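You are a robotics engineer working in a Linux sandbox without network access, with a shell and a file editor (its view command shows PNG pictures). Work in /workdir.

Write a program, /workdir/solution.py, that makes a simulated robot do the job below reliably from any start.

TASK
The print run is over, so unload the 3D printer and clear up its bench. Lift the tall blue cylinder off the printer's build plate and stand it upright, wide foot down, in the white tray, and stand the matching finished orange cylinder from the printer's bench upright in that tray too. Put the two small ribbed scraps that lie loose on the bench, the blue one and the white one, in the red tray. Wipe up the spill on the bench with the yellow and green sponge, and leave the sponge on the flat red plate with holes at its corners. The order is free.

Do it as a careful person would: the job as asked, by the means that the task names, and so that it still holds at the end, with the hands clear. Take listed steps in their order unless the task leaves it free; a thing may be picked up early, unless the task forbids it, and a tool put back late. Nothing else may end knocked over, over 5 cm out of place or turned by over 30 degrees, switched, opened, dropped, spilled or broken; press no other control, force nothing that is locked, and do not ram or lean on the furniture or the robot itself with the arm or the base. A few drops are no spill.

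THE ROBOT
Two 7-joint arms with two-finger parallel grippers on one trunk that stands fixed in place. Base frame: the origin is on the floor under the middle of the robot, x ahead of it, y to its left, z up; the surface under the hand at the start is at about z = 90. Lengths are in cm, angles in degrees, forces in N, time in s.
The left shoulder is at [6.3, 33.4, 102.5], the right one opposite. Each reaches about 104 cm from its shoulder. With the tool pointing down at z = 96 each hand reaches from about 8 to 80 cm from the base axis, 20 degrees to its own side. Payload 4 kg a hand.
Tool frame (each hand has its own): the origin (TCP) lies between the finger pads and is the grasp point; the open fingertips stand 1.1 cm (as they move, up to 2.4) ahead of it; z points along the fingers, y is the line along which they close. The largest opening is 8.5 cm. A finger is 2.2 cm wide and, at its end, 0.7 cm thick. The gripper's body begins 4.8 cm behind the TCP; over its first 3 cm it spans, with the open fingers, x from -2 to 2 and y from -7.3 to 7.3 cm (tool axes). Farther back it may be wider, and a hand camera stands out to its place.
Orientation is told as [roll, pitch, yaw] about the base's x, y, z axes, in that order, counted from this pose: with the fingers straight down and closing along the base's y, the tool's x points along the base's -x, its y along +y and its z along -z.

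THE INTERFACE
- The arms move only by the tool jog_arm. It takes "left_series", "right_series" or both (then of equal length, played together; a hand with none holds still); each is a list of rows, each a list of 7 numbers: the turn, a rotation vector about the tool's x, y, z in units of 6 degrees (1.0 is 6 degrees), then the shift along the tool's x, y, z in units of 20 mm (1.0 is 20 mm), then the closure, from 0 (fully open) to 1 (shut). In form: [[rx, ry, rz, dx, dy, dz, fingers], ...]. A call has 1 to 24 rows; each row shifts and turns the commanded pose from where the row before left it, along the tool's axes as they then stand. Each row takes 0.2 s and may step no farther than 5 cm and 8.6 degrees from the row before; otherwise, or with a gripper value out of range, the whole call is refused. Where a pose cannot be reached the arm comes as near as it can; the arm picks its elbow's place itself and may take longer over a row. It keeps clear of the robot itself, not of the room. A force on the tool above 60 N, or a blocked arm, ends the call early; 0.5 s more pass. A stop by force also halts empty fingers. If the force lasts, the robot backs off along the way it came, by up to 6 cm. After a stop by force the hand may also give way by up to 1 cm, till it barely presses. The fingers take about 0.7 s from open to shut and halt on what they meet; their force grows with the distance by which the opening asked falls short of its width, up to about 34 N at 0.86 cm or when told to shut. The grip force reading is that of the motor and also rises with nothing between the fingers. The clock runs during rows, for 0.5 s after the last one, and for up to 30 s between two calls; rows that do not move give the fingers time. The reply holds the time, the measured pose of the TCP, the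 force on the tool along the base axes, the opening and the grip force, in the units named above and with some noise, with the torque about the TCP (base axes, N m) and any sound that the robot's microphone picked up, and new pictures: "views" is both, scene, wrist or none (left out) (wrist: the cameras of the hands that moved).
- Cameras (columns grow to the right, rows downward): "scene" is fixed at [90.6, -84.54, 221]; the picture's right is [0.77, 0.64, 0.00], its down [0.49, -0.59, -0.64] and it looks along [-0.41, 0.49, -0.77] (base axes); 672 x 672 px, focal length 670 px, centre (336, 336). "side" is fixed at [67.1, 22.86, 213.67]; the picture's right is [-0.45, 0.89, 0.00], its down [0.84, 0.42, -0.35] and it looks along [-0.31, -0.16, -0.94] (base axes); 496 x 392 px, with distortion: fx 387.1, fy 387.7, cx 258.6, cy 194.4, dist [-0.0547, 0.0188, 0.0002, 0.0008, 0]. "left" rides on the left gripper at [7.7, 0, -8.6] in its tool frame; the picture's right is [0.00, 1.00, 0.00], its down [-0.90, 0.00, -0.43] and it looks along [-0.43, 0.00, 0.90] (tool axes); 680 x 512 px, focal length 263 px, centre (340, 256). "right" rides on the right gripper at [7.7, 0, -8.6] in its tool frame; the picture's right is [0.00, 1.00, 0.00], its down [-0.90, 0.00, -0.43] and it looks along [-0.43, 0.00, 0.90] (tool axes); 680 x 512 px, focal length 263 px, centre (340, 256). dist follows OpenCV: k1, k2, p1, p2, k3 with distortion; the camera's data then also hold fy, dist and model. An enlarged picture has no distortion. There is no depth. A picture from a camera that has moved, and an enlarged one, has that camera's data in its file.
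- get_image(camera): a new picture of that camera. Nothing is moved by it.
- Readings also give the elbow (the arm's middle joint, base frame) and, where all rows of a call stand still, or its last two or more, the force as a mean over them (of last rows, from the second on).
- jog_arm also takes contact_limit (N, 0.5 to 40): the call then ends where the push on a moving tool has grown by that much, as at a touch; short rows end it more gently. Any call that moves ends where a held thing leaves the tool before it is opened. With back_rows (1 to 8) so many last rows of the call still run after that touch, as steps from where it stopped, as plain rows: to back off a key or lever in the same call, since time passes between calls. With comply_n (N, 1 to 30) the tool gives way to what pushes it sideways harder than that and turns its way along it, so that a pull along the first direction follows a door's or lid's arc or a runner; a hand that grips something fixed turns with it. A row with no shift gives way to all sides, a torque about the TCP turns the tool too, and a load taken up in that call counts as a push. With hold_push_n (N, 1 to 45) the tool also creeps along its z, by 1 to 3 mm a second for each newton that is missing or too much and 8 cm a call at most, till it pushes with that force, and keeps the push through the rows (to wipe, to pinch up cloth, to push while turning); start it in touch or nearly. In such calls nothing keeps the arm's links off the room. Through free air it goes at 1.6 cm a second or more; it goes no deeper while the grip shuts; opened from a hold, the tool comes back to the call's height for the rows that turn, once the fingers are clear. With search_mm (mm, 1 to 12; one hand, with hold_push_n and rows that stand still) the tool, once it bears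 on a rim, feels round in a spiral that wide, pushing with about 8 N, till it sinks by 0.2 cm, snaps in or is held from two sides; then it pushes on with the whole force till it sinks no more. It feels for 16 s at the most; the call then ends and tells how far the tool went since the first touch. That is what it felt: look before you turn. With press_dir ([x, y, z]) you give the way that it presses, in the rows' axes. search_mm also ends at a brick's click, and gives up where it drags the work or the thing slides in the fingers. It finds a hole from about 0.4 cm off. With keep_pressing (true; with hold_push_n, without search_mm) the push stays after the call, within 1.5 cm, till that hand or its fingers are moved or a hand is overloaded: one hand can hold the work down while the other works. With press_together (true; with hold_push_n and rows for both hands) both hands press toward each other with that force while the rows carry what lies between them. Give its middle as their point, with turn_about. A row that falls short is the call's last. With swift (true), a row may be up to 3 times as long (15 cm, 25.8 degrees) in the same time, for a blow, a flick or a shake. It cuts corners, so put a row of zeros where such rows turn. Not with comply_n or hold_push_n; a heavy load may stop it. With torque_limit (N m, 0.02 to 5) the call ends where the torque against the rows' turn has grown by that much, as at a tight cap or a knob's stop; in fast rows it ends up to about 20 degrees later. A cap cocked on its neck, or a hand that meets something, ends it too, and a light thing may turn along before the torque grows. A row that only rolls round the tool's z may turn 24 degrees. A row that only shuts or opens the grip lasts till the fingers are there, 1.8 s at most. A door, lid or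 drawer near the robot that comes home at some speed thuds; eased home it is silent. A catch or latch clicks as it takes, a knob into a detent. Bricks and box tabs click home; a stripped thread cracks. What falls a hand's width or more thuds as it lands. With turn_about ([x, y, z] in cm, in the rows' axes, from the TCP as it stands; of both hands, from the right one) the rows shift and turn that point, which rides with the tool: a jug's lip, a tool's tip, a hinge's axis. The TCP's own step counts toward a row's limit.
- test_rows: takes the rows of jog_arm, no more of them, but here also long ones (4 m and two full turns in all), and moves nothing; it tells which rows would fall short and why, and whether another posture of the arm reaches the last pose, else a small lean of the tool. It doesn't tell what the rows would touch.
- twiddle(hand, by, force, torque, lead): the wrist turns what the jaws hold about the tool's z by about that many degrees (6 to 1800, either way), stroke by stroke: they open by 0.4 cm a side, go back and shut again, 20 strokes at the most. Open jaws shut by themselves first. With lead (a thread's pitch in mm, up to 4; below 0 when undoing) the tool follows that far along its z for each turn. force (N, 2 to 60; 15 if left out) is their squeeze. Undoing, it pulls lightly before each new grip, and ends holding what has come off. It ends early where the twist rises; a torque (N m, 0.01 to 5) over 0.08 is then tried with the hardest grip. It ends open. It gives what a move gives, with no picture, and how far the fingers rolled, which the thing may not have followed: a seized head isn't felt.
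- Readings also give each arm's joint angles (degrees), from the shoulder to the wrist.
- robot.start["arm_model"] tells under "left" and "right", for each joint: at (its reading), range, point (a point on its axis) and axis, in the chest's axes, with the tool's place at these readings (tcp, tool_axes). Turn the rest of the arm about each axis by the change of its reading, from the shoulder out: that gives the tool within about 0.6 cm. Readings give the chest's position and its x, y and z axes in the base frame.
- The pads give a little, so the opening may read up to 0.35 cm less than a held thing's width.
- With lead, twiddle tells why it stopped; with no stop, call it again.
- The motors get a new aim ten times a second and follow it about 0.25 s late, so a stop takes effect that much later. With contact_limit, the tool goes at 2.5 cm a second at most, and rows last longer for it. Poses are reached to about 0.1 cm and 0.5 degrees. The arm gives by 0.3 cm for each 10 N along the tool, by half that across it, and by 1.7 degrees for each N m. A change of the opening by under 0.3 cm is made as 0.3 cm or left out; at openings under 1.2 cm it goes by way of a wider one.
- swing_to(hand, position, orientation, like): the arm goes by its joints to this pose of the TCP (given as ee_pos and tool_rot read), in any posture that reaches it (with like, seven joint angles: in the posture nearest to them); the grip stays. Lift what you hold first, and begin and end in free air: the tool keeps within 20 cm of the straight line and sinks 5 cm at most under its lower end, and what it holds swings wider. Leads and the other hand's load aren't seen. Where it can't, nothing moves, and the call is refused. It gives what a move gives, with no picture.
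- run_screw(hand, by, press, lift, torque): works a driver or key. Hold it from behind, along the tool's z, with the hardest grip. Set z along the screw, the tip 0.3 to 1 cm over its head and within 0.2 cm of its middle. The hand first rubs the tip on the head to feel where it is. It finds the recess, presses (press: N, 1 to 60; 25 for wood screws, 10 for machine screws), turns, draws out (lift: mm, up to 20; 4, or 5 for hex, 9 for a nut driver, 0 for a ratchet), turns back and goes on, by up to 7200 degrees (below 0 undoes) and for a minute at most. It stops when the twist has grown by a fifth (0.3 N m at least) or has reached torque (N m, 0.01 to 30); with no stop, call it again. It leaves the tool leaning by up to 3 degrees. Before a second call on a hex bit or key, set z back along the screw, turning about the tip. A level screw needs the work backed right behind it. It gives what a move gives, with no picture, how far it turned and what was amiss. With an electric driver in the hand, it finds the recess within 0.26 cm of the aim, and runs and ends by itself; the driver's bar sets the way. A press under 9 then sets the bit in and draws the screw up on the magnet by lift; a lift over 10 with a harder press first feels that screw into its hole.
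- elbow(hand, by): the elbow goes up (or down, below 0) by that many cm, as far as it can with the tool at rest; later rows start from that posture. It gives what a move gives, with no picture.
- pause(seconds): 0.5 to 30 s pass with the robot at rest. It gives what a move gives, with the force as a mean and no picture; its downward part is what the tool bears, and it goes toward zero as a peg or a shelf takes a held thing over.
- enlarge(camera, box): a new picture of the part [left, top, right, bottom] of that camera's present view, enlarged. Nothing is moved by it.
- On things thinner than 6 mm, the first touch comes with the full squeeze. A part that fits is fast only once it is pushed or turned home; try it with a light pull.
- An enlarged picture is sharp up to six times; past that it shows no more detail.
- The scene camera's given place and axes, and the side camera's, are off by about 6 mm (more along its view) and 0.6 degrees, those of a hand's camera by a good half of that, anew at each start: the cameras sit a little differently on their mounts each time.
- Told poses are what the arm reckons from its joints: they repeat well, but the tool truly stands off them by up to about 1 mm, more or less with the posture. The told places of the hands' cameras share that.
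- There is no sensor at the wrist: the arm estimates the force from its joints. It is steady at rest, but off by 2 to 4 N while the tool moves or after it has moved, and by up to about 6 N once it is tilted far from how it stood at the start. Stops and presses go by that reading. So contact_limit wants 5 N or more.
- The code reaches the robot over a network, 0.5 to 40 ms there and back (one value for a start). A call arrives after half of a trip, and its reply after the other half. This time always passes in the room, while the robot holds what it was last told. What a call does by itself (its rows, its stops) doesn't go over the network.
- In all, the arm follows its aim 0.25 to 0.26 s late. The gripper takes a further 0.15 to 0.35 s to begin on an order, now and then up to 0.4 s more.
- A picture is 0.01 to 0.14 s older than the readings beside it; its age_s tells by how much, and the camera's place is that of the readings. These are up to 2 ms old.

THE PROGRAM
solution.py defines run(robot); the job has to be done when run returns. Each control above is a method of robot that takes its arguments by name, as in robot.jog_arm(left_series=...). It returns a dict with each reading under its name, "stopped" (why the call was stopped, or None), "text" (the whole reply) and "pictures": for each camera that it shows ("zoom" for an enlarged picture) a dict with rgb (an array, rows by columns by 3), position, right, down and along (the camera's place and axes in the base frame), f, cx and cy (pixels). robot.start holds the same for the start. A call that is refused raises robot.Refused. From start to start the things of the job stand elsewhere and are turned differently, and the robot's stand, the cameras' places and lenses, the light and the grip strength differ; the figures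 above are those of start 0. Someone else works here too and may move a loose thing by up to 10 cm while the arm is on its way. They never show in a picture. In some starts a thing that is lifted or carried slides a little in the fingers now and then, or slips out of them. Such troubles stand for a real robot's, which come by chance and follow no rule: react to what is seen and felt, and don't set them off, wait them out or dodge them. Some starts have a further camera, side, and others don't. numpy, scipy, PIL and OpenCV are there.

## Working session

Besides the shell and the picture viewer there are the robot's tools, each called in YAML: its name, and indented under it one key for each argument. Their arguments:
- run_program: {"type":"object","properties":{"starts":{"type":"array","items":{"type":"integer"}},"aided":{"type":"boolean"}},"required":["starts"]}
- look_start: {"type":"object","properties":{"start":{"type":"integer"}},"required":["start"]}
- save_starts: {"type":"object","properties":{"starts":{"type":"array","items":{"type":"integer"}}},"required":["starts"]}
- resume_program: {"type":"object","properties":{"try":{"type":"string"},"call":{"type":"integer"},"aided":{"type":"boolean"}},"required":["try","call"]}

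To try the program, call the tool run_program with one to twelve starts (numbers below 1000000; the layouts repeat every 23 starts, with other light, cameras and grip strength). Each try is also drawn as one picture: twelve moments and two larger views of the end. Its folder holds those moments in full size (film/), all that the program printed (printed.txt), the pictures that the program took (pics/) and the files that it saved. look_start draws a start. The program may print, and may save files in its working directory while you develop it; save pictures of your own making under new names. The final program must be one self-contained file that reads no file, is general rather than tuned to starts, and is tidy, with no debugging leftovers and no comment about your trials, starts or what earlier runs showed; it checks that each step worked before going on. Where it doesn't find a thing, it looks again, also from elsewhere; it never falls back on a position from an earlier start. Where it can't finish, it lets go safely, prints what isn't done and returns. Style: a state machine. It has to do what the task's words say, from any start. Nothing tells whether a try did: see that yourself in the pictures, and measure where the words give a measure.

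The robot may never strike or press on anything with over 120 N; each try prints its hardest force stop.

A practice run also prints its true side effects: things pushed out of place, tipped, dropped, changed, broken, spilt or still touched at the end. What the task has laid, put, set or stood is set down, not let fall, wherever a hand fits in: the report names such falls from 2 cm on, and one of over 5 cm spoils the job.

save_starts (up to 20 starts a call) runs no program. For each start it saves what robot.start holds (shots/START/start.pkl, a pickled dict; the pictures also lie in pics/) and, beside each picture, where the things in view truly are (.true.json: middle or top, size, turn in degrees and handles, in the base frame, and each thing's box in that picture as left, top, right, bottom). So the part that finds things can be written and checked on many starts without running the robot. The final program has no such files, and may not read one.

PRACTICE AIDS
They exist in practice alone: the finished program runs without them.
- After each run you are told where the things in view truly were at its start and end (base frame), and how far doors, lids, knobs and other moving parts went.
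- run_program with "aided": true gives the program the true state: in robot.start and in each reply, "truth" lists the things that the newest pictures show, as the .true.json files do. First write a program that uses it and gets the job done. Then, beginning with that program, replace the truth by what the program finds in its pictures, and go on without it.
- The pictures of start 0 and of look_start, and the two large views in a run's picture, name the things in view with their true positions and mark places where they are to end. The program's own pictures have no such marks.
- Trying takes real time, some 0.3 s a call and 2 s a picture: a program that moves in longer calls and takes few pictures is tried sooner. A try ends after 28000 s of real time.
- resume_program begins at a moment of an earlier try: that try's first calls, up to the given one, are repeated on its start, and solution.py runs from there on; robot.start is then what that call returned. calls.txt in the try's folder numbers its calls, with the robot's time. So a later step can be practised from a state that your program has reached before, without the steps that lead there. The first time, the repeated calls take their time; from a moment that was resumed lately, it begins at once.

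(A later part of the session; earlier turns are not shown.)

run_program:
  starts: [100,101,102,103,104,105,106,107,108,109,110,111]

```text
start 100: the program ran to its end; ended at 440 s after 316 calls; force stops 0; side effects: sponge was laid on the spill, not wiped over it; picture: runs/024_start100/film.png
truly, at the start (base frame, cm): blue cylinder middle [78.3, 7.7, 106.1], turned -92.0 degrees; finished parts tray top [30.1, -14.1, 90.3], turned 144.0 degrees; printed cylinder middle [32.1, -56.6, 96.8], turned 14.0 degrees; support scrap middle [52.2, -2.1, 90.5], turned 170.0 degrees; scrap tray middle [39.0, 15.0, 91.7], turned 168.0 degrees; support scrap middle [25.5, -49.3, 90.5], turned 138.0 degrees; sponge middle [30.1, 44.0, 91.6]; printed base plate middle [38.0, 29.6, 90.9], turned -10.0 degrees; cable chain middle [60.5, 13.7, 122.9], slid to 0.0 (shut 0.0, open 5.2); printer print button middle [56.9, -17.1, 105.2], slid to -0.0 (shut 0.0, open 0.2); printer heat button middle [56.9, -20.3, 105.2], slid to -0.0 (shut 0.0, open 0.2); printer purge button middle [56.9, -23.5, 105.2], slid to -0.0 (shut 0.0, open 0.2); printer home button middle [56.9, -17.1, 102.4], slid to -0.0 (shut 0.0, open 0.2); printer bed out button middle [56.9, -20.3, 102.4], slid to -0.0 (shut 0.0, open 0.2); finished parts tray middle [30.1, -14.1, 91.5], turned 144.0 degrees; printer stop button middle [56.9, -23.5, 102.4], slid to -0.0 (shut 0.0, open 0.2)
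truly, at the end (base frame, cm): blue cylinder middle [33.3, -18.2, 97.2], turned -142.0 degrees; finished parts tray top [30.1, -14.1, 90.3], turned 144.0 degrees; printed cylinder middle [25.8, -10.6, 97.2], turned 36.0 degrees; support scrap middle [42.2, 14.2, 90.9], turned -90.0 degrees; scrap tray middle [39.0, 15.0, 91.7], turned 168.0 degrees; support scrap middle [38.7, 15.6, 90.9], turned -80.0 degrees; sponge middle [37.7, 29.5, 93.4]; printed base plate middle [38.0, 29.6, 90.9], turned -10.0 degrees; sanding block middle [50.5, 64.0, 91.5], turned -32.0 degrees
truly, parts that move: cable chain slides from 0 (shut) to 52 (open) mm: 0 at the start, 0 to 0 on the way, 0 at the end; printer print button slides from 0 (shut) to 2 (open) mm: -0 at the start, -0 to -0 on the way, -0 at the end; printer heat button slides from 0 (shut) to 2 (open) mm: -0 at the start, -0 to -0 on the way, -0 at the end; printer purge button slides from 0 (shut) to 2 (open) mm: -0 at the start, -0 to -0 on the way, -0 at the end; printer home button slides from 0 (shut) to 2 (open) mm: -0 at the start, -0 to -0 on the way, -0 at the end; printer bed out button slides from 0 (shut) to 2 (open) mm: -0 at the start, -0 to -0 on the way, -0 at the end; printer stop button slides from 0 (shut) to 2 (open) mm: -0 at the start, -0 to -0 on the way, -0 at the end; printer gantry slides from 0 (shut) to 162 (open) mm: 0 at the start, 0 to 0 on the way, 0 at the end
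grip (white scrap): stopped in row 5 (right hand): the held thing left
carry (orange cylinder): stopped in row 6 (right hand): the held thing
grip (orange cylinder): it is no longer there
grip (orange cylinder): stopped in row 4 (right hand): the held thing 
grip (orange cylinder): it is no longer there
Not done: the spill is not wiped up.

start 101: the program ran to its end; ended at 285 s after 203 calls; force stops 1, the hardest at 60 N; side effects: none; picture: runs/024_start101/film.png
truly, at the start (base frame, cm): blue cylinder middle [83.3, 2.7, 106.1], turned -92.0 degrees; finished parts tray top [32.3, -14.1, 90.3], turned -90.0 degrees; printed cylinder middle [30.2, -47.8, 96.8], turned 16.0 degrees; support scrap middle [46.1, -28.2, 90.5], turned -47.0 degrees; scrap tray middle [45.0, 7.0, 91.7], turned -90.0 degrees; support scrap middle [41.9, -48.4, 90.5], turned 21.0 degrees; sponge middle [26.3, 39.1, 91.6]; printed base plate middle [39.8, 25.3, 90.9], turned -169.0 degrees; finished parts tray middle [32.3, -14.1, 91.5], turned -90.0 degrees; cable chain middle [65.5, 8.7, 122.9], slid to 0.0 (shut 0.0, open 5.2); support scrap middle [41.6, 2.9, 90.9], turned 20.0 degrees; support scrap middle [48.9, 7.5, 90.9], turned -26.0 degrees; printer print button middle [61.9, -22.1, 105.2], slid to -0.0 (shut 0.0, open 0.2); printer heat button middle [61.9, -25.3, 105.2], slid to -0.0 (shut 0.0, open 0.2); printer home button middle [61.9, -22.1, 102.4], slid to -0.0 (shut 0.0, open 0.2); printer purge button middle [61.9, -28.5, 105.2], slid to -0.0 (shut 0.0, open 0.2)
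truly, at the end (base frame, cm): blue cylinder middle [34.0, -18.9, 97.2], turned -152.0 degrees; finished parts tray top [32.3, -14.1, 90.3], turned -90.0 degrees; printed cylinder middle [32.6, -8.5, 97.2], turned 87.0 degrees; support scrap middle [44.1, 10.3, 90.9], turned 11.0 degrees; scrap tray middle [45.0, 7.0, 91.7], turned -90.0 degrees; support scrap middle [44.7, 5.9, 90.9], turned 40.0 degrees; sponge middle [39.8, 25.2, 93.4]; printed base plate middle [39.8, 25.3, 90.9], turned -169.0 degrees
truly, parts that move: cable chain slides from 0 (shut) to 52 (open) mm: 0 at the start, 0 to 0 on the way, 0 at the end; printer print button slides from 0 (shut) to 2 (open) mm: -0 at the start, -0 to -0 on the way, -0 at the end; printer heat button slides from 0 (shut) to 2 (open) mm: -0 at the start, -0 to -0 on the way, -0 at the end; printer home button slides from 0 (shut) to 2 (open) mm: -0 at the start, -0 to -0 on the way, -0 at the end; printer purge button slides from 0 (shut) to 2 (open) mm: -0 at the start, -0 to -0 on the way, -0 at the end; printer gantry slides from 0 (shut) to 162 (open) mm: 0 at the start, 0 to 0 on the way, 0 at the end; print head slides from 0 (shut) to 100 (open) mm: 0 at the start, 0 to 0 on the way, 0 at the end; printer bed out button slides from 0 (shut) to 2 (open) mm: -0 at the start, -0 to -0 on the way, -0 at the end
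The job is done.

start 102: the program ran to its end; ended at 377 s after 264 calls; force stops 0; side effects: none; picture: runs/024_start102/film.png
truly, at the start (base frame, cm): blue cylinder middle [78.3, 2.7, 106.1], turned -92.0 degrees; finished parts tray top [36.9, -21.3, 90.3], turned 1.0 degrees; printed cylinder middle [20.0, -48.1, 96.8], turned -173.0 degrees; support scrap middle [29.4, -8.1, 90.5], turned -106.0 degrees; scrap tray middle [39.9, 9.9, 91.7], turned -12.0 degrees; support scrap middle [25.2, -62.0, 90.5], turned 167.0 degrees; sponge middle [22.8, 36.6, 91.6]; printed base plate middle [37.5, 24.0, 90.9], turned -6.0 degrees; printer heat button middle [56.9, -25.3, 105.2], slid to -0.0 (shut 0.0, open 0.2); printer print button middle [56.9, -22.1, 105.2], slid to -0.0 (shut 0.0, open 0.2); printer purge button middle [56.9, -28.5, 105.2], slid to -0.0 (shut 0.0, open 0.2); cable chain middle [60.5, 8.7, 122.9], slid to 0.0 (shut 0.0, open 5.2); printer bed out button middle [56.9, -25.3, 102.4], slid to -0.0 (shut 0.0, open 0.2); printer home button middle [56.9, -22.1, 102.4], slid to -0.0 (shut 0.0, open 0.2); printer stop button middle [56.9, -28.5, 102.4], slid to -0.0 (shut 0.0, open 0.2); printer load button middle [56.9, -25.3, 99.7], slid to -0.0 (shut 0.0, open 0.2)
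truly, at the end (base frame, cm): blue cylinder middle [42.5, -21.2, 97.2], turned -93.0 degrees; finished parts tray top [36.9, -21.3, 90.3], turned 1.0 degrees; printed cylinder middle [31.2, -21.3, 97.2], turned -104.0 degrees; support scrap middle [43.3, 9.3, 90.9], turned -91.0 degrees; scrap tray middle [39.9, 9.9, 91.7], turned -12.0 degrees; support scrap middle [39.2, 8.9, 90.9], turned 160.0 degrees; sponge middle [37.5, 24.0, 93.4]; printed base plate middle [37.5, 24.0, 90.9], turned -6.0 degrees; sanding block middle [50.5, 59.0, 91.5], turned -32.0 degrees
truly, parts that move: printer heat button slides from 0 (shut) to 2 (open) mm: -0 at the start, -0 to -0 on the way, -0 at the end; printer print button slides from 0 (shut) to 2 (open) mm: -0 at the start, -0 to -0 on the way, -0 at the end; printer purge button slides from 0 (shut) to 2 (open) mm: -0 at the start, -0 to -0 on the way, -0 at the end; cable chain slides from 0 (shut) to 52 (open) mm: 0 at the start, 0 to 0 on the way, 0 at the end; printer bed out button slides from 0 (shut) to 2 (open) mm: -0 at the start, -0 to -0 on the way, -0 at the end; printer home button slides from 0 (shut) to 2 (open) mm: -0 at the start, -0 to -0 on the way, -0 at the end; printer stop button slides from 0 (shut) to 2 (open) mm: -0 at the start, -0 to -0 on the way, -0 at the end; printer load button slides from 0 (shut) to 2 (open) mm: -0 at the start, -0 to -0 on the way, -0 at the end
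grip (white scrap): the fingers closed to 0.0 cm
carry (white scrap): stopped in row 19 (right hand): the held thing le
The job is done.

start 103: the program ran to its end; ended at 361 s after 251 calls; force stops 0; side effects: none; picture: runs/024_start103/film.png
truly, at the start (base frame, cm): blue cylinder middle [78.3, 7.7, 106.1], turned -92.0 degrees; finished parts tray top [27.7, -12.4, 90.3], turned 42.0 degrees; printed cylinder middle [24.4, -48.4, 96.8], turned -9.0 degrees; support scrap middle [55.7, -5.7, 90.5], turned 85.0 degrees; scrap tray middle [40.0, 13.1, 91.7], turned -126.0 degrees; support scrap middle [29.7, -39.3, 90.5], turned -98.0 degrees; sponge middle [28.0, 35.3, 91.6]; printed base plate middle [38.8, 32.8, 90.9], turned 89.0 degrees; cable chain middle [60.5, 13.7, 122.9], slid to 0.0 (shut 0.0, open 5.2); printer print button middle [56.9, -17.1, 105.2], slid to -0.0 (shut 0.0, open 0.2); printer heat button middle [56.9, -20.3, 105.2], slid to -0.0 (shut 0.0, open 0.2); printer purge button middle [56.9, -23.5, 105.2], slid to -0.0 (shut 0.0, open 0.2); support scrap middle [34.8, 11.8, 90.9], turned -16.0 degrees; printer home button middle [56.9, -17.1, 102.4], slid to -0.0 (shut 0.0, open 0.2); printer bed out button middle [56.9, -20.3, 102.4], slid to -0.0 (shut 0.0, open 0.2); finished parts tray middle [27.7, -12.4, 91.5], turned 42.0 degrees
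truly, at the end (base frame, cm): blue cylinder middle [30.4, -7.2, 97.2], turned -142.0 degrees; finished parts tray top [27.7, -12.4, 90.3], turned 42.0 degrees; printed cylinder middle [24.6, -17.1, 97.2], turned 12.0 degrees; support scrap middle [40.9, 17.0, 90.9], turned 151.0 degrees; scrap tray middle [40.0, 13.1, 91.7], turned -126.0 degrees; support scrap middle [38.9, 13.9, 90.9], turned -20.0 degrees; sponge middle [38.9, 32.8, 93.4]; printed base plate middle [38.8, 32.8, 90.9], turned 89.0 degrees; sanding block middle [50.5, 64.0, 91.5], turned -32.0 degrees
truly, parts that move: cable chain slides from 0 (shut) to 52 (open) mm: 0 at the start, 0 to 0 on the way, 0 at the end; printer print button slides from 0 (shut) to 2 (open) mm: -0 at the start, -0 to -0 on the way, -0 at the end; printer heat button slides from 0 (shut) to 2 (open) mm: -0 at the start, -0 to -0 on the way, -0 at the end; printer purge button slides from 0 (shut) to 2 (open) mm: -0 at the start, -0 to -0 on the way, -0 at the end; printer home button slides from 0 (shut) to 2 (open) mm: -0 at the start, -0 to -0 on the way, -0 at the end; printer bed out button slides from 0 (shut) to 2 (open) mm: -0 at the start, -0 to -0 on the way, -0 at the end; printer gantry slides from 0 (shut) to 162 (open) mm: 0 at the start, 0 to 0 on the way, 0 at the end; print head slides from 0 (shut) to 100 (open) mm: 0 at the start, 0 to 0 on the way, 0 at the end
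grip (orange cylinder): stopped in row 7 (right hand): the held thing 
grip (orange cylinder): it has been moved
The job is done.

start 104: the program ran to its end; ended at 321 s after 229 calls; force stops 0; side effects: none; picture: runs/024_start104/film.png
truly, at the start (base frame, cm): blue cylinder middle [83.3, 7.7, 106.1], turned -92.0 degrees; finished parts tray top [39.2, -13.6, 90.3], turned -87.0 degrees; printed cylinder middle [34.5, -37.9, 96.8], turned -64.0 degrees; support scrap middle [54.8, -3.1, 90.5], turned 132.0 degrees; scrap tray middle [45.4, 16.3, 91.7], turned -174.0 degrees; support scrap middle [27.4, -53.6, 90.5], turned 122.0 degrees; sponge middle [28.9, 37.4, 91.6]; printed base plate middle [42.4, 35.8, 90.9], turned 79.0 degrees; finished parts tray middle [39.2, -13.6, 91.5], turned -87.0 degrees; support scrap middle [40.9, 19.2, 90.9], turned -64.0 degrees; cable chain middle [65.5, 13.7, 122.9], slid to 0.0 (shut 0.0, open 5.2); support scrap middle [46.3, 12.5, 90.9], turned -110.0 degrees; printer print button middle [61.9, -17.1, 105.2], slid to -0.0 (shut 0.0, open 0.2); printer heat button middle [61.9, -20.3, 105.2], slid to -0.0 (shut 0.0, open 0.2); printer purge button middle [61.9, -23.5, 105.2], slid to -0.0 (shut 0.0, open 0.2); printer home button middle [61.9, -17.1, 102.4], slid to -0.0 (shut 0.0, open 0.2)
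truly, at the end (base frame, cm): blue cylinder middle [37.8, -19.0, 97.2], turned -103.0 degrees; finished parts tray top [39.2, -13.6, 90.3], turned -87.0 degrees; printed cylinder middle [39.1, -8.0, 97.2], turned -13.0 degrees; support scrap middle [47.6, 17.9, 90.9], turned 130.0 degrees; scrap tray middle [45.4, 16.3, 91.7], turned -174.0 degrees; support scrap middle [44.1, 15.7, 90.9], turned -129.0 degrees; sponge middle [42.3, 35.5, 93.4]; printed base plate middle [42.4, 35.8, 90.9], turned 79.0 degrees
truly, parts that move: cable chain slides from 0 (shut) to 52 (open) mm: 0 at the start, 0 to 0 on the way, 0 at the end; printer print button slides from 0 (shut) to 2 (open) mm: -0 at the start, -0 to -0 on the way, -0 at the end; printer heat button slides from 0 (shut) to 2 (open) mm: -0 at the start, -0 to -0 on the way, -0 at the end; printer purge button slides from 0 (shut) to 2 (open) mm: -0 at the start, -0 to -0 on the way, -0 at the end; printer home button slides from 0 (shut) to 2 (open) mm: -0 at the start, -0 to -0 on the way, -0 at the end; printer gantry slides from 0 (shut) to 162 (open) mm: 0 at the start, 0 to 0 on the way, 0 at the end; print head slides from 0 (shut) to 100 (open) mm: 0 at the start, 0 to 0 on the way, 0 at the end; printer bed out button slides from 0 (shut) to 2 (open) mm: -0 at the start, -0 to -0 on the way, -0 at the end
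The job is done.

start 105: the program ran to its end; ended at 343 s after 245 calls; force stops 0; side effects: none; picture: runs/024_start105/film.png
truly, at the start (base frame, cm): blue cylinder middle [83.3, 7.7, 106.1], turned -92.0 degrees; finished parts tray top [44.8, -16.2, 90.3], turned -12.0 degrees; printed cylinder middle [31.2, -46.1, 96.8], turned -176.0 degrees; support scrap middle [44.0, -1.2, 90.5], turned 123.0 degrees; scrap tray middle [46.1, 12.7, 91.7], turned -171.0 degrees; support scrap middle [43.5, -41.2, 90.5], turned -60.0 degrees; sponge middle [29.7, 44.0, 91.6]; printed base plate middle [44.0, 31.0, 90.9], turned -90.0 degrees; support scrap middle [41.5, 15.4, 90.9], turned -61.0 degrees; printer print button middle [61.9, -17.1, 105.2], slid to -0.0 (shut 0.0, open 0.2); cable chain middle [65.5, 13.7, 122.9], slid to 0.0 (shut 0.0, open 5.2); finished parts tray middle [44.8, -16.2, 91.5], turned -12.0 degrees; printer heat button middle [61.9, -20.3, 105.2], slid to -0.0 (shut 0.0, open 0.2); support scrap middle [47.2, 9.0, 90.9], turned -107.0 degrees; printer home button middle [61.9, -17.1, 102.4], slid to -0.0 (shut 0.0, open 0.2); printer purge button middle [61.9, -23.5, 105.2], slid to -0.0 (shut 0.0, open 0.2)
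truly, at the end (base frame, cm): blue cylinder middle [39.2, -14.7, 97.2], turned -92.0 degrees; finished parts tray top [44.8, -16.2, 90.3], turned -12.0 degrees; printed cylinder middle [50.2, -17.3, 97.2], turned -126.0 degrees; support scrap middle [42.7, 12.3, 90.9], turned 111.0 degrees; scrap tray middle [46.1, 12.7, 91.7], turned -171.0 degrees; support scrap middle [46.3, 12.7, 90.9], turned 10.0 degrees; sponge middle [44.0, 31.0, 93.4]; printed base plate middle [44.0, 31.0, 90.9], turned -90.0 degrees
truly, parts that move: printer print button slides from 0 (shut) to 2 (open) mm: -0 at the start, -0 to -0 on the way, -0 at the end; cable chain slides from 0 (shut) to 52 (open) mm: 0 at the start, 0 to 0 on the way, 0 at the end; printer heat button slides from 0 (shut) to 2 (open) mm: -0 at the start, -0 to -0 on the way, -0 at the end; printer home button slides from 0 (shut) to 2 (open) mm: -0 at the start, -0 to -0 on the way, -0 at the end; printer purge button slides from 0 (shut) to 2 (open) mm: -0 at the start, -0 to -0 on the way, -0 at the end; printer bed out button slides from 0 (shut) to 2 (open) mm: -0 at the start, -0 to -0 on the way, -0 at the end; printer gantry slides from 0 (shut) to 162 (open) mm: 0 at the start, 0 to 0 on the way, 0 at the end; print head slides from 0 (shut) to 100 (open) mm: 0 at the start, 0 to 0 on the way, 0 at the end
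grip (white scrap): the fingers closed to 0.0 cm
The job is done.

start 106: the program ran to its end; ended at 315 s after 219 calls; force stops 0; side effects: none; picture: runs/024_start106/film.png
truly, at the start (base frame, cm): blue cylinder middle [78.3, 12.7, 106.1], turned -92.0 degrees; finished parts tray top [24.1, -7.2, 90.3], turned -67.0 degrees; printed cylinder middle [17.7, -47.9, 96.8], turned -172.0 degrees; support scrap middle [51.3, -6.0, 90.5], turned 101.0 degrees; scrap tray middle [39.2, 18.9, 91.7], turned 87.0 degrees; support scrap middle [27.1, -41.3, 90.5], turned -33.0 degrees; sponge middle [27.5, 49.0, 91.6]; printed base plate middle [35.9, 34.3, 90.9], turned 11.0 degrees; printer heat button middle [56.9, -15.3, 105.2], slid to -0.0 (shut 0.0, open 0.2); printer print button middle [56.9, -12.1, 105.2], slid to -0.0 (shut 0.0, open 0.2); printer purge button middle [56.9, -18.5, 105.2], slid to -0.0 (shut 0.0, open 0.2); cable chain middle [60.5, 18.7, 122.9], slid to 0.0 (shut 0.0, open 5.2); printer bed out button middle [56.9, -15.3, 102.4], slid to -0.0 (shut 0.0, open 0.2); printer home button middle [56.9, -12.1, 102.4], slid to -0.0 (shut 0.0, open 0.2); printer stop button middle [56.9, -18.5, 102.4], slid to -0.0 (shut 0.0, open 0.2); support scrap middle [35.3, 18.6, 90.9], turned 151.0 degrees
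truly, at the end (base frame, cm): blue cylinder middle [27.8, -11.8, 97.2], turned -142.0 degrees; finished parts tray top [24.1, -7.2, 90.3], turned -67.0 degrees; printed cylinder middle [22.4, -2.3, 97.2], turned -63.0 degrees; support scrap middle [40.3, 15.0, 90.9], turned -170.0 degrees; scrap tray middle [39.2, 18.9, 91.7], turned 87.0 degrees; support scrap middle [40.1, 18.6, 90.9], turned 20.0 degrees; sponge middle [35.6, 34.2, 93.4]; printed base plate middle [35.9, 34.3, 90.9], turned 11.0 degrees; open glue pot middle [47.0, 43.5, 90.9], turned -90.0 degrees; sanding block middle [50.5, 69.0, 91.5], turned -32.0 degrees
truly, parts that move: printer heat button slides from 0 (shut) to 2 (open) mm: -0 at the start, -0 to -0 on the way, -0 at the end; printer print button slides from 0 (shut) to 2 (open) mm: -0 at the start, -0 to -0 on the way, -0 at the end; printer purge button slides from 0 (shut) to 2 (open) mm: -0 at the start, -0 to -0 on the way, -0 at the end; cable chain slides from 0 (shut) to 52 (open) mm: 0 at the start, 0 to 0 on the way, 0 at the end; printer bed out button slides from 0 (shut) to 2 (open) mm: -0 at the start, -0 to -0 on the way, -0 at the end; printer home button slides from 0 (shut) to 2 (open) mm: -0 at the start, -0 to -0 on the way, -0 at the end; printer stop button slides from 0 (shut) to 2 (open) mm: -0 at the start, -0 to -0 on the way, -0 at the end; printer gantry slides from 0 (shut) to 162 (open) mm: 0 at the start, 0 to 0 on the way, 0 at the end
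The job is done.

start 107: the program ran to its end; ended at 326 s after 219 calls; force stops 0; side effects: none; picture: runs/024_start107/film.png
truly, at the start (base frame, cm): blue cylinder middle [88.3, 12.7, 106.1], turned -92.0 degrees; finished parts tray top [39.5, -11.8, 90.3], turned 155.0 degrees; printed cylinder middle [38.6, -48.5, 96.8], turned -79.0 degrees; support scrap middle [65.6, -4.1, 90.5], turned -101.0 degrees; scrap tray middle [48.0, 27.0, 91.7], turned 94.0 degrees; support scrap middle [53.5, -37.8, 90.5], turned 53.0 degrees; sponge middle [31.3, 46.9, 91.6]; printed base plate middle [51.0, 55.7, 90.9], turned 22.0 degrees; finished parts tray middle [39.5, -11.8, 91.5], turned 155.0 degrees; printer print button middle [66.9, -12.1, 105.2], slid to -0.0 (shut 0.0, open 0.2); printer home button middle [66.9, -12.1, 102.4], slid to -0.0 (shut 0.0, open 0.2); printer heat button middle [66.9, -15.3, 105.2], slid to -0.0 (shut 0.0, open 0.2); support scrap middle [44.2, 26.2, 90.9], turned 158.0 degrees; printer unload button middle [66.9, -12.1, 99.7], slid to -0.0 (shut 0.0, open 0.2); printer bed out button middle [66.9, -15.3, 102.4], slid to -0.0 (shut 0.0, open 0.2); printer load button middle [66.9, -15.3, 99.7], slid to -0.0 (shut 0.0, open 0.2)
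truly, at the end (base frame, cm): blue cylinder middle [34.3, -9.0, 97.2], turned -136.0 degrees; finished parts tray top [39.5, -11.8, 90.3], turned 155.0 degrees; printed cylinder middle [44.6, -14.1, 97.2], turned -33.0 degrees; support scrap middle [49.7, 27.4, 90.9], turned -50.0 degrees; scrap tray middle [48.0, 27.0, 91.7], turned 94.0 degrees; support scrap middle [46.8, 23.2, 90.9], turned 100.0 degrees; sponge middle [50.8, 55.6, 93.4]; printed base plate middle [51.0, 55.7, 90.9], turned 22.0 degrees
truly, parts that move: printer print button slides from 0 (shut) to 2 (open) mm: -0 at the start, -0 to -0 on the way, -0 at the end; printer home button slides from 0 (shut) to 2 (open) mm: -0 at the start, -0 to -0 on the way, -0 at the end; printer heat button slides from 0 (shut) to 2 (open) mm: -0 at the start, -0 to -0 on the way, -0 at the end; printer unload button slides from 0 (shut) to 2 (open) mm: -0 at the start, -0 to -0 on the way, -0 at the end; printer bed out button slides from 0 (shut) to 2 (open) mm: -0 at the start, -0 to -0 on the way, -0 at the end; printer load button slides from 0 (shut) to 2 (open) mm: -0 at the start, -0 to -0 on the way, -0 at the end; printer purge button slides from 0 (shut) to 2 (open) mm: -0 at the start, -0 to -0 on the way, -0 at the end; printer stop button slides from 0 (shut) to 2 (open) mm: -0 at the start, -0 to -0 on the way, -0 at the end
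draw_out (blue scrap): there is no clear way to grasp it or to draw it
The job is done.

start 108: the program ran to its end; ended at 295 s after 212 calls; force stops 0; side effects: none; picture: runs/024_start108/film.png
truly, at the start (base frame, cm): blue cylinder middle [88.3, 7.7, 106.1], turned -92.0 degrees; finished parts tray top [31.7, -16.9, 90.3], turned -90.0 degrees; printed cylinder middle [50.6, -32.4, 96.8], turned 166.0 degrees; support scrap middle [48.8, 0.6, 90.5], turned 93.0 degrees; scrap tray middle [50.1, 15.6, 91.7], turned -61.0 degrees; support scrap middle [52.6, -45.8, 90.5], turned 41.0 degrees; sponge middle [31.7, 31.1, 91.6]; printed base plate middle [45.5, 32.5, 90.9], turned -19.0 degrees; support scrap middle [49.2, 10.4, 90.9], turned 49.0 degrees; finished parts tray middle [31.7, -16.9, 91.5], turned -90.0 degrees; support scrap middle [53.2, 17.9, 90.9], turned 3.0 degrees; cable chain middle [70.5, 13.7, 122.9], slid to 0.0 (shut 0.0, open 5.2); printer print button middle [66.9, -17.1, 105.2], slid to -0.0 (shut 0.0, open 0.2); printer heat button middle [66.9, -20.3, 105.2], slid to -0.0 (shut 0.0, open 0.2); printer home button middle [66.9, -17.1, 102.4], slid to -0.0 (shut 0.0, open 0.2); printer purge button middle [66.9, -23.5, 105.2], slid to -0.0 (shut 0.0, open 0.2)
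truly, at the end (base frame, cm): blue cylinder middle [33.0, -22.0, 97.2], turned -152.0 degrees; finished parts tray top [31.7, -16.9, 90.3], turned -90.0 degrees; printed cylinder middle [31.8, -11.7, 97.2], turned -154.0 degrees; support scrap middle [48.3, 18.5, 90.9], turned 121.0 degrees; scrap tray middle [50.1, 15.6, 91.7], turned -61.0 degrees; support scrap middle [49.0, 14.8, 90.9], turned 100.0 degrees; sponge middle [45.6, 32.5, 93.4]; printed base plate middle [45.5, 32.5, 90.9], turned -19.0 degrees
truly, parts that move: cable chain slides from 0 (shut) to 52 (open) mm: 0 at the start, 0 to 0 on the way, 0 at the end; printer print button slides from 0 (shut) to 2 (open) mm: -0 at the start, -0 to -0 on the way, -0 at the end; printer heat button slides from 0 (shut) to 2 (open) mm: -0 at the start, -0 to -0 on the way, -0 at the end; printer home button slides from 0 (shut) to 2 (open) mm: -0 at the start, -0 to -0 on the way, -0 at the end; printer purge button slides from 0 (shut) to 2 (open) mm: -0 at the start, -0 to -0 on the way, -0 at the end; printer gantry slides from 0 (shut) to 162 (open) mm: 0 at the start, 0 to 0 on the way, 0 at the end; print head slides from 0 (shut) to 100 (open) mm: 0 at the start, 0 to 0 on the way, 0 at the end; printer bed out button slides from 0 (shut) to 2 (open) mm: -0 at the start, -0 to -0 on the way, -0 at the end
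The job is done.

start 109: the program ran to its end; ended at 370 s after 233 calls; force stops 0; side effects: none; picture: runs/024_start109/film.png
truly, at the start (base frame, cm): blue cylinder middle [83.3, 17.7, 106.1], turned -92.0 degrees; finished parts tray top [30.3, -4.7, 90.3], turned 138.0 degrees; printed cylinder middle [22.6, -38.6, 96.8], turned -96.0 degrees; support scrap middle [61.3, 7.1, 90.5], turned 140.0 degrees; scrap tray middle [43.7, 22.8, 91.7], turned 7.0 degrees; support scrap middle [29.0, -21.8, 90.5], turned 34.0 degrees; sponge middle [26.4, 45.9, 91.6]; printed base plate middle [42.7, 37.9, 90.9], turned 26.0 degrees; printer print button middle [61.9, -7.1, 105.2], slid to -0.0 (shut 0.0, open 0.2); printer heat button middle [61.9, -10.3, 105.2], slid to -0.0 (shut 0.0, open 0.2); printer purge button middle [61.9, -13.5, 105.2], slid to -0.0 (shut 0.0, open 0.2); finished parts tray middle [30.3, -4.7, 91.5], turned 138.0 degrees; printer home button middle [61.9, -7.1, 102.4], slid to -0.0 (shut 0.0, open 0.2); printer bed out button middle [61.9, -10.3, 102.4], slid to -0.0 (shut 0.0, open 0.2); printer stop button middle [61.9, -13.5, 102.4], slid to -0.0 (shut 0.0, open 0.2); printer unload button middle [61.9, -7.1, 99.7], slid to -0.0 (shut 0.0, open 0.2)
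truly, at the end (base frame, cm): blue cylinder middle [34.3, -8.4, 97.2], turned -132.0 degrees; finished parts tray top [30.3, -4.7, 90.3], turned 138.0 degrees; printed cylinder middle [26.5, -0.8, 97.2], turned -16.0 degrees; support scrap middle [47.6, 24.1, 90.9], turned -179.0 degrees; scrap tray middle [43.7, 22.8, 91.7], turned 7.0 degrees; support scrap middle [42.5, 21.4, 90.9], turned 59.0 degrees; sponge middle [42.7, 37.8, 93.4]; printed base plate middle [42.7, 37.9, 90.9], turned 26.0 degrees
truly, parts that move: printer print button slides from 0 (shut) to 2 (open) mm: -0 at the start, -0 to -0 on the way, -0 at the end; printer heat button slides from 0 (shut) to 2 (open) mm: -0 at the start, -0 to -0 on the way, -0 at the end; printer purge button slides from 0 (shut) to 2 (open) mm: -0 at the start, -0 to -0 on the way, -0 at the end; printer home button slides from 0 (shut) to 2 (open) mm: -0 at the start, -0 to -0 on the way, -0 at the end; printer bed out button slides from 0 (shut) to 2 (open) mm: -0 at the start, -0 to -0 on the way, -0 at the end; printer stop button slides from 0 (shut) to 2 (open) mm: -0 at the start, -0 to -0 on the way, -0 at the end; printer unload button slides from 0 (shut) to 2 (open) mm: -0 at the start, -0 to -0 on the way, -0 at the end; printer load button slides from 0 (shut) to 2 (open) mm: -0 at the start, -0 to -0 on the way, -0 at the end
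The job is done.

start 110: the program ran to its end; ended at 329 s after 219 calls; force stops 0; side effects: none; picture: runs/024_start110/film.png
truly, at the start (base frame, cm): blue cylinder middle [78.3, 7.7, 106.1], turned -92.0 degrees; finished parts tray top [23.2, -10.9, 90.3], turned -72.0 degrees; printed cylinder middle [31.6, -48.3, 96.8], turned 66.0 degrees; support scrap middle [48.0, -8.1, 90.5], turned -151.0 degrees; scrap tray middle [40.8, 16.1, 91.7], turned 170.0 degrees; support scrap middle [19.0, -52.0, 90.5], turned -117.0 degrees; sponge middle [19.0, 36.9, 91.6]; printed base plate middle [34.8, 52.8, 90.9], turned 79.0 degrees; cable chain middle [60.5, 13.7, 122.9], slid to 0.0 (shut 0.0, open 5.2); printer print button middle [56.9, -17.1, 105.2], slid to -0.0 (shut 0.0, open 0.2); printer heat button middle [56.9, -20.3, 105.2], slid to -0.0 (shut 0.0, open 0.2); printer purge button middle [56.9, -23.5, 105.2], slid to -0.0 (shut 0.0, open 0.2); printer home button middle [56.9, -17.1, 102.4], slid to -0.0 (shut 0.0, open 0.2); printer bed out button middle [56.9, -20.3, 102.4], slid to -0.0 (shut 0.0, open 0.2); support scrap middle [37.3, 20.1, 90.9], turned -80.0 degrees; printer stop button middle [56.9, -23.5, 102.4], slid to -0.0 (shut 0.0, open 0.2)
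truly, at the end (base frame, cm): blue cylinder middle [26.1, -15.7, 97.2], turned -152.0 degrees; finished parts tray top [23.2, -10.9, 90.3], turned -72.0 degrees; printed cylinder middle [21.7, -5.6, 97.2], turned 156.0 degrees; support scrap middle [44.4, 15.4, 90.9], turned -146.0 degrees; scrap tray middle [40.8, 16.1, 91.7], turned 170.0 degrees; support scrap middle [39.7, 17.6, 90.9], turned 0.0 degrees; sponge middle [35.1, 52.5, 93.4]; printed base plate middle [34.8, 52.8, 90.9], turned 79.0 degrees; sanding block middle [50.5, 64.0, 91.5], turned -32.0 degrees
truly, parts that move: cable chain slides from 0 (shut) to 52 (open) mm: 0 at the start, 0 to 0 on the way, 0 at the end; printer print button slides from 0 (shut) to 2 (open) mm: -0 at the start, -0 to -0 on the way, -0 at the end; printer heat button slides from 0 (shut) to 2 (open) mm: -0 at the start, -0 to -0 on the way, -0 at the end; printer purge button slides from 0 (shut) to 2 (open) mm: -0 at the start, -0 to -0 on the way, -0 at the end; printer home button slides from 0 (shut) to 2 (open) mm: -0 at the start, -0 to -0 on the way, -0 at the end; printer bed out button slides from 0 (shut) to 2 (open) mm: -0 at the start, -0 to -0 on the way, -0 at the end; printer stop button slides from 0 (shut) to 2 (open) mm: -0 at the start, -0 to -0 on the way, -0 at the end; printer gantry slides from 0 (shut) to 162 (open) mm: 0 at the start, 0 to 0 on the way, 0 at the end
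The job is done.

start 111: the program ran to its end; ended at 24 s after 12 calls; force stops 0; side effects: sponge was laid on the spill, not wiped over it; picture: runs/024_start111/film.png
truly, at the start (base frame, cm): blue cylinder middle [78.3, -37.3, 106.1], turned -92.0 degrees; finished parts tray top [25.8, -58.5, 90.3], turned 153.0 degrees; printed cylinder middle [18.0, -85.0, 96.8], turned -161.0 degrees; support scrap middle [54.7, -60.1, 90.5], turned -74.0 degrees; scrap tray middle [40.9, -32.6, 91.7], turned -20.0 degrees; support scrap middle [37.3, -96.3, 90.5], turned -129.0 degrees; sponge middle [24.7, -4.2, 91.6]; printed base plate middle [36.0, -11.8, 90.9], turned 92.0 degrees; cable chain middle [60.5, -31.3, 122.9], slid to 0.0 (shut 0.0, open 5.2); open glue pot middle [47.0, -6.5, 90.9], turned -90.0 degrees; support scrap middle [43.6, -37.2, 90.9], turned 90.0 degrees; foam glue dabber middle [51.5, -12.5, 92.5]; printer gantry middle [67.3, -38.6, 121.9], slid to 0.0 (shut 0.0, open 16.2); printer print button middle [56.9, -62.1, 105.2], slid to -0.0 (shut 0.0, open 0.2); support scrap middle [41.7, -28.8, 90.9], turned 44.0 degrees; finished parts tray middle [25.8, -58.5, 91.5], turned 153.0 degrees
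truly, at the end (base frame, cm): blue cylinder middle [78.3, -37.3, 106.1], turned -92.0 degrees; finished parts tray top [25.8, -58.5, 90.3], turned 153.0 degrees; printed cylinder middle [18.0, -85.0, 96.8], turned -161.0 degrees; support scrap middle [54.7, -60.1, 90.5], turned -74.0 degrees; scrap tray middle [40.9, -32.6, 91.7], turned -20.0 degrees; support scrap middle [37.3, -96.3, 90.5], turned -129.0 degrees; sponge middle [24.7, -4.2, 91.6]; printed base plate middle [36.0, -11.8, 90.9], turned 92.0 degrees; finished parts tray middle [25.8, -58.5, 91.5], turned 153.0 degrees; printer print button middle [56.9, -62.1, 105.2], slid to -0.0 (shut 0.0, open 0.2); printer heat button middle [56.9, -65.3, 105.2], slid to -0.0 (shut 0.0, open 0.2); printer purge button middle [56.9, -68.5, 105.2], slid to -0.0 (shut 0.0, open 0.2); parts scale tare button middle [47.4, 50.5, 91.9], slid to -0.0 (shut 0.0, open 0.2); printer home button middle [56.9, -62.1, 102.4], slid to -0.0 (shut 0.0, open 0.2); printer bed out button middle [56.9, -65.3, 102.4], slid to -0.0 (shut 0.0, open 0.2); printer stop button middle [56.9, -68.5, 102.4], slid to -0.0 (shut 0.0, open 0.2)
truly, parts that move: cable chain slides from 0 (shut) to 52 (open) mm: 0 at the start, 0 to 0 on the way, 0 at the end; printer gantry slides from 0 (shut) to 162 (open) mm: 0 at the start, 0 to 0 on the way, 0 at the end; printer print button slides from 0 (shut) to 2 (open) mm: -0 at the start, -0 to -0 on the way, -0 at the end; laptop lid turns from 0 (shut) to 135 (open) degrees: 123 at the start, 123 to 123 on the way, 123 at the end; print head slides from 0 (shut) to 100 (open) mm: 0 at the start, 0 to 0 on the way, 0 at the end; printer heat button slides from 0 (shut) to 2 (open) mm: -0 at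 the start, -0 to -0 on the way, -0 at the end; printer purge button slides from 0 (shut) to 2 (open) mm: -0 at the start, -0 to -0 on the way, -0 at the end; parts scale tare button slides from 0 (shut) to 2 (open) mm: -0 at the start, -0 to -0 on the way, -0 at the end
survey (None): the arm fell short
survey (None): the arm fell short
survey (None): stopped in row 1 (right hand): the arm was blocked (han
finish (None): the arm fell short
Not done: the white scrap is not in the red tray; the blue scrap is not in the red tray; the sponge is not on the red plate; the blue cylinder is not in the white tray; the orange cylinder is not in the white tray; the spill is not wiped up.
```

```bash
cd /workdir && cat runs/024_start111/log.txt | cut -c1-260; cat runs/024_start111/calls.txt; echo; grep -n -i "spill" runs/024_start100/log.txt | cut -c1-160 | head; echo; grep -n -B8 -A6 "60 N\|above 60\|force on the tool rose\|overload" runs/024_start101/log.txt | cut -c1-200 | head -40; grep -n "stop" runs/024_start101/log.txt | cut -c1-150
```

```text
== SURVEY None call 0 cpu 0
!! SETBACK the arm fell short
PRINT survey (None): the arm fell short
== RECOVER None call 4 cpu 0
== SURVEY None call 4 cpu 0
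!! SETBACK the arm fell short
PRINT survey (None): the arm fell short
== RECOVER None call 6 cpu 0
== SURVEY None call 6 cpu 0
  stop row 1 (right hand): the arm was blocked (hand on the other arm); [ 36.18 -15.27 124.98] w 8.48
!! SETBACK stopped in row 1 (right hand): the arm was blocked (hand on the other arm); the commanded pose is now the measured one
PRINT survey (None): stopped in row 1 (right hand): the arm was blocked (hand on the other arm); the commanded pose is now the measured one
== RECOVER None call 8 cpu 0
== FINISH None call 8 cpu 0
!! SETBACK the arm fell short
PRINT finish (None): the arm fell short
PRINT Not done: the white scrap is not in the red tray; the blue scrap is not in the red tray; the sponge is not on the red plate; the blue cylinder is not in the white tray; the orange cylinder is not in the white tray; the spill is not wiped up.
1 0.1 s test_rows
2 5.4 s jog_arm
3 10.8 s jog_arm
4 12.3 s jog_arm
5 12.3 s test_rows
6 13.0 s jog_arm
7 13.0 s test_rows
8 14.7 s jog_arm
9 14.7 s test_rows
10 18.6 s jog_arm
11 18.6 s test_rows
12 24.1 s jog_arm

19:  find spill [51.05 64.66 90.  ] yaw 0 area 92.7 | []
106:  find spill None | []
108:  find spill None | []
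110:  find spill [23.39 12.18 90.  ] yaw 0 area 44.9 | []
112:  find spill [23.37 13.12 90.  ] yaw 0 area 46.0 | []
322:PRINT Not done: the spill is not wiped up.

45:  stop row 1 (right hand): the force on the tool passed its limit at 60 [ 42.08 -48.24  92.75] w 1.4
107:  stop row 11 (left hand): the force on the tool changed by as much as  [31.41  3.99 93.15] w 5.08
110:  stop row 12 (left hand): the force on the tool changed by as much as  [31.39  3.88 92.97] w 5.08
122:  stop row 17 (left hand): the force on the tool changed by as much as  [39.72 25.1  94.67] w 5.08
151:  stop row 12 (right hand): the force on the tool changed by as much as [ 33.79 -18.73 100.88] w 3.05
180:  stop row 13 (right hand): the force on the tool changed by as much as [ 32.43  -8.13 101.02] w 3.08
```

View /workdir/runs/024_start111/film.png

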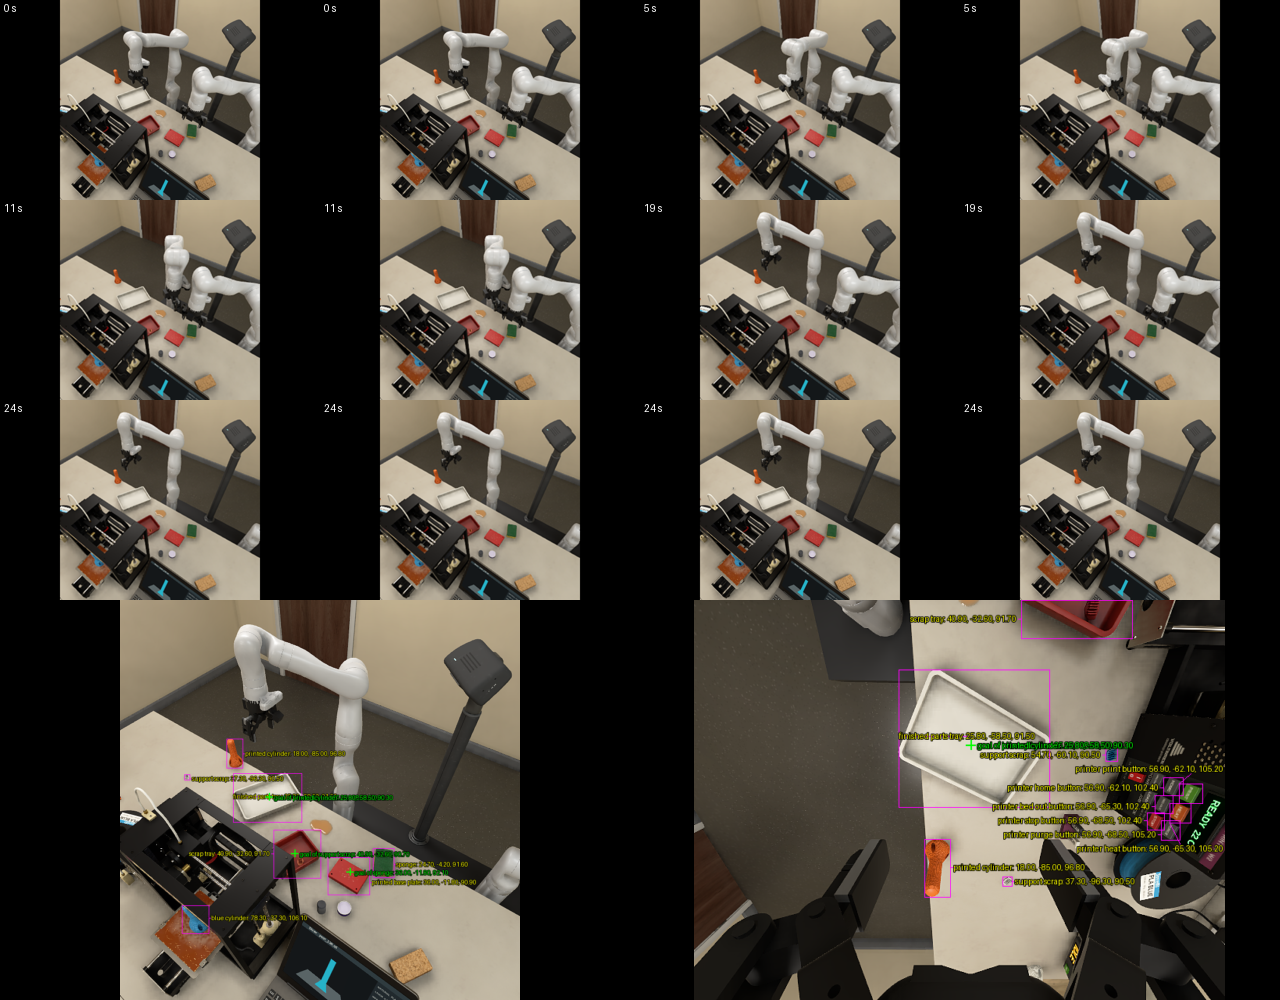

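save_starts:
  starts: [111,112,113,114,115,116,117,118,119,120,121,122,123,124,125,126,127,128,129,130]

```text
shots/111: start.pkl, pics/000_scene.true.json, pics/000_right.true.json, pics/000_left.true.json, pics/000_side.true.json
shots/112: start.pkl, pics/000_scene.true.json, pics/000_right.true.json, pics/000_left.true.json, pics/000_side.true.json
shots/113: start.pkl, pics/000_scene.true.json, pics/000_right.true.json, pics/000_left.true.json, pics/000_side.true.json
shots/114: start.pkl, pics/000_scene.true.json, pics/000_right.true.json, pics/000_left.true.json, pics/000_side.true.json
shots/115: start.pkl, pics/000_scene.true.json, pics/000_right.true.json, pics/000_left.true.json, pics/000_side.true.json
shots/116: start.pkl, pics/000_scene.true.json, pics/000_right.true.json, pics/000_left.true.json, pics/000_side.true.json
shots/117: start.pkl, pics/000_scene.true.json, pics/000_right.true.json, pics/000_left.true.json, pics/000_side.true.json
shots/118: start.pkl, pics/000_scene.true.json, pics/000_right.true.json, pics/000_left.true.json, pics/000_side.true.json
shots/119: start.pkl, pics/000_scene.true.json, pics/000_right.true.json, pics/000_left.true.json, pics/000_side.true.json
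shots/120: start.pkl, pics/000_scene.true.json, pics/000_right.true.json, pics/000_left.true.json, pics/000_side.true.json
shots/121: start.pkl, pics/000_scene.true.json, pics/000_right.true.json, pics/000_left.true.json, pics/000_side.true.json
shots/122: start.pkl, pics/000_scene.true.json, pics/000_right.true.json, pics/000_left.true.json, pics/000_side.true.json
shots/123: start.pkl, pics/000_scene.true.json, pics/000_right.true.json, pics/000_left.true.json, pics/000_side.true.json
shots/124: start.pkl, pics/000_scene.true.json, pics/000_right.true.json, pics/000_left.true.json, pics/000_side.true.json
shots/125: start.pkl, pics/000_scene.true.json, pics/000_right.true.json, pics/000_left.true.json, pics/000_side.true.json
shots/126: start.pkl, pics/000_scene.true.json, pics/000_right.true.json, pics/000_left.true.json, pics/000_side.true.json
shots/127: start.pkl, pics/000_scene.true.json, pics/000_right.true.json, pics/000_left.true.json, pics/000_side.true.json
shots/128: start.pkl, pics/000_scene.true.json, pics/000_right.true.json, pics/000_left.true.json, pics/000_side.true.json
shots/129: start.pkl, pics/000_scene.true.json, pics/000_right.true.json, pics/000_left.true.json, pics/000_side.true.json
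shots/130: start.pkl, pics/000_scene.true.json, pics/000_right.true.json, pics/000_left.true.json, pics/000_side.true.json
```

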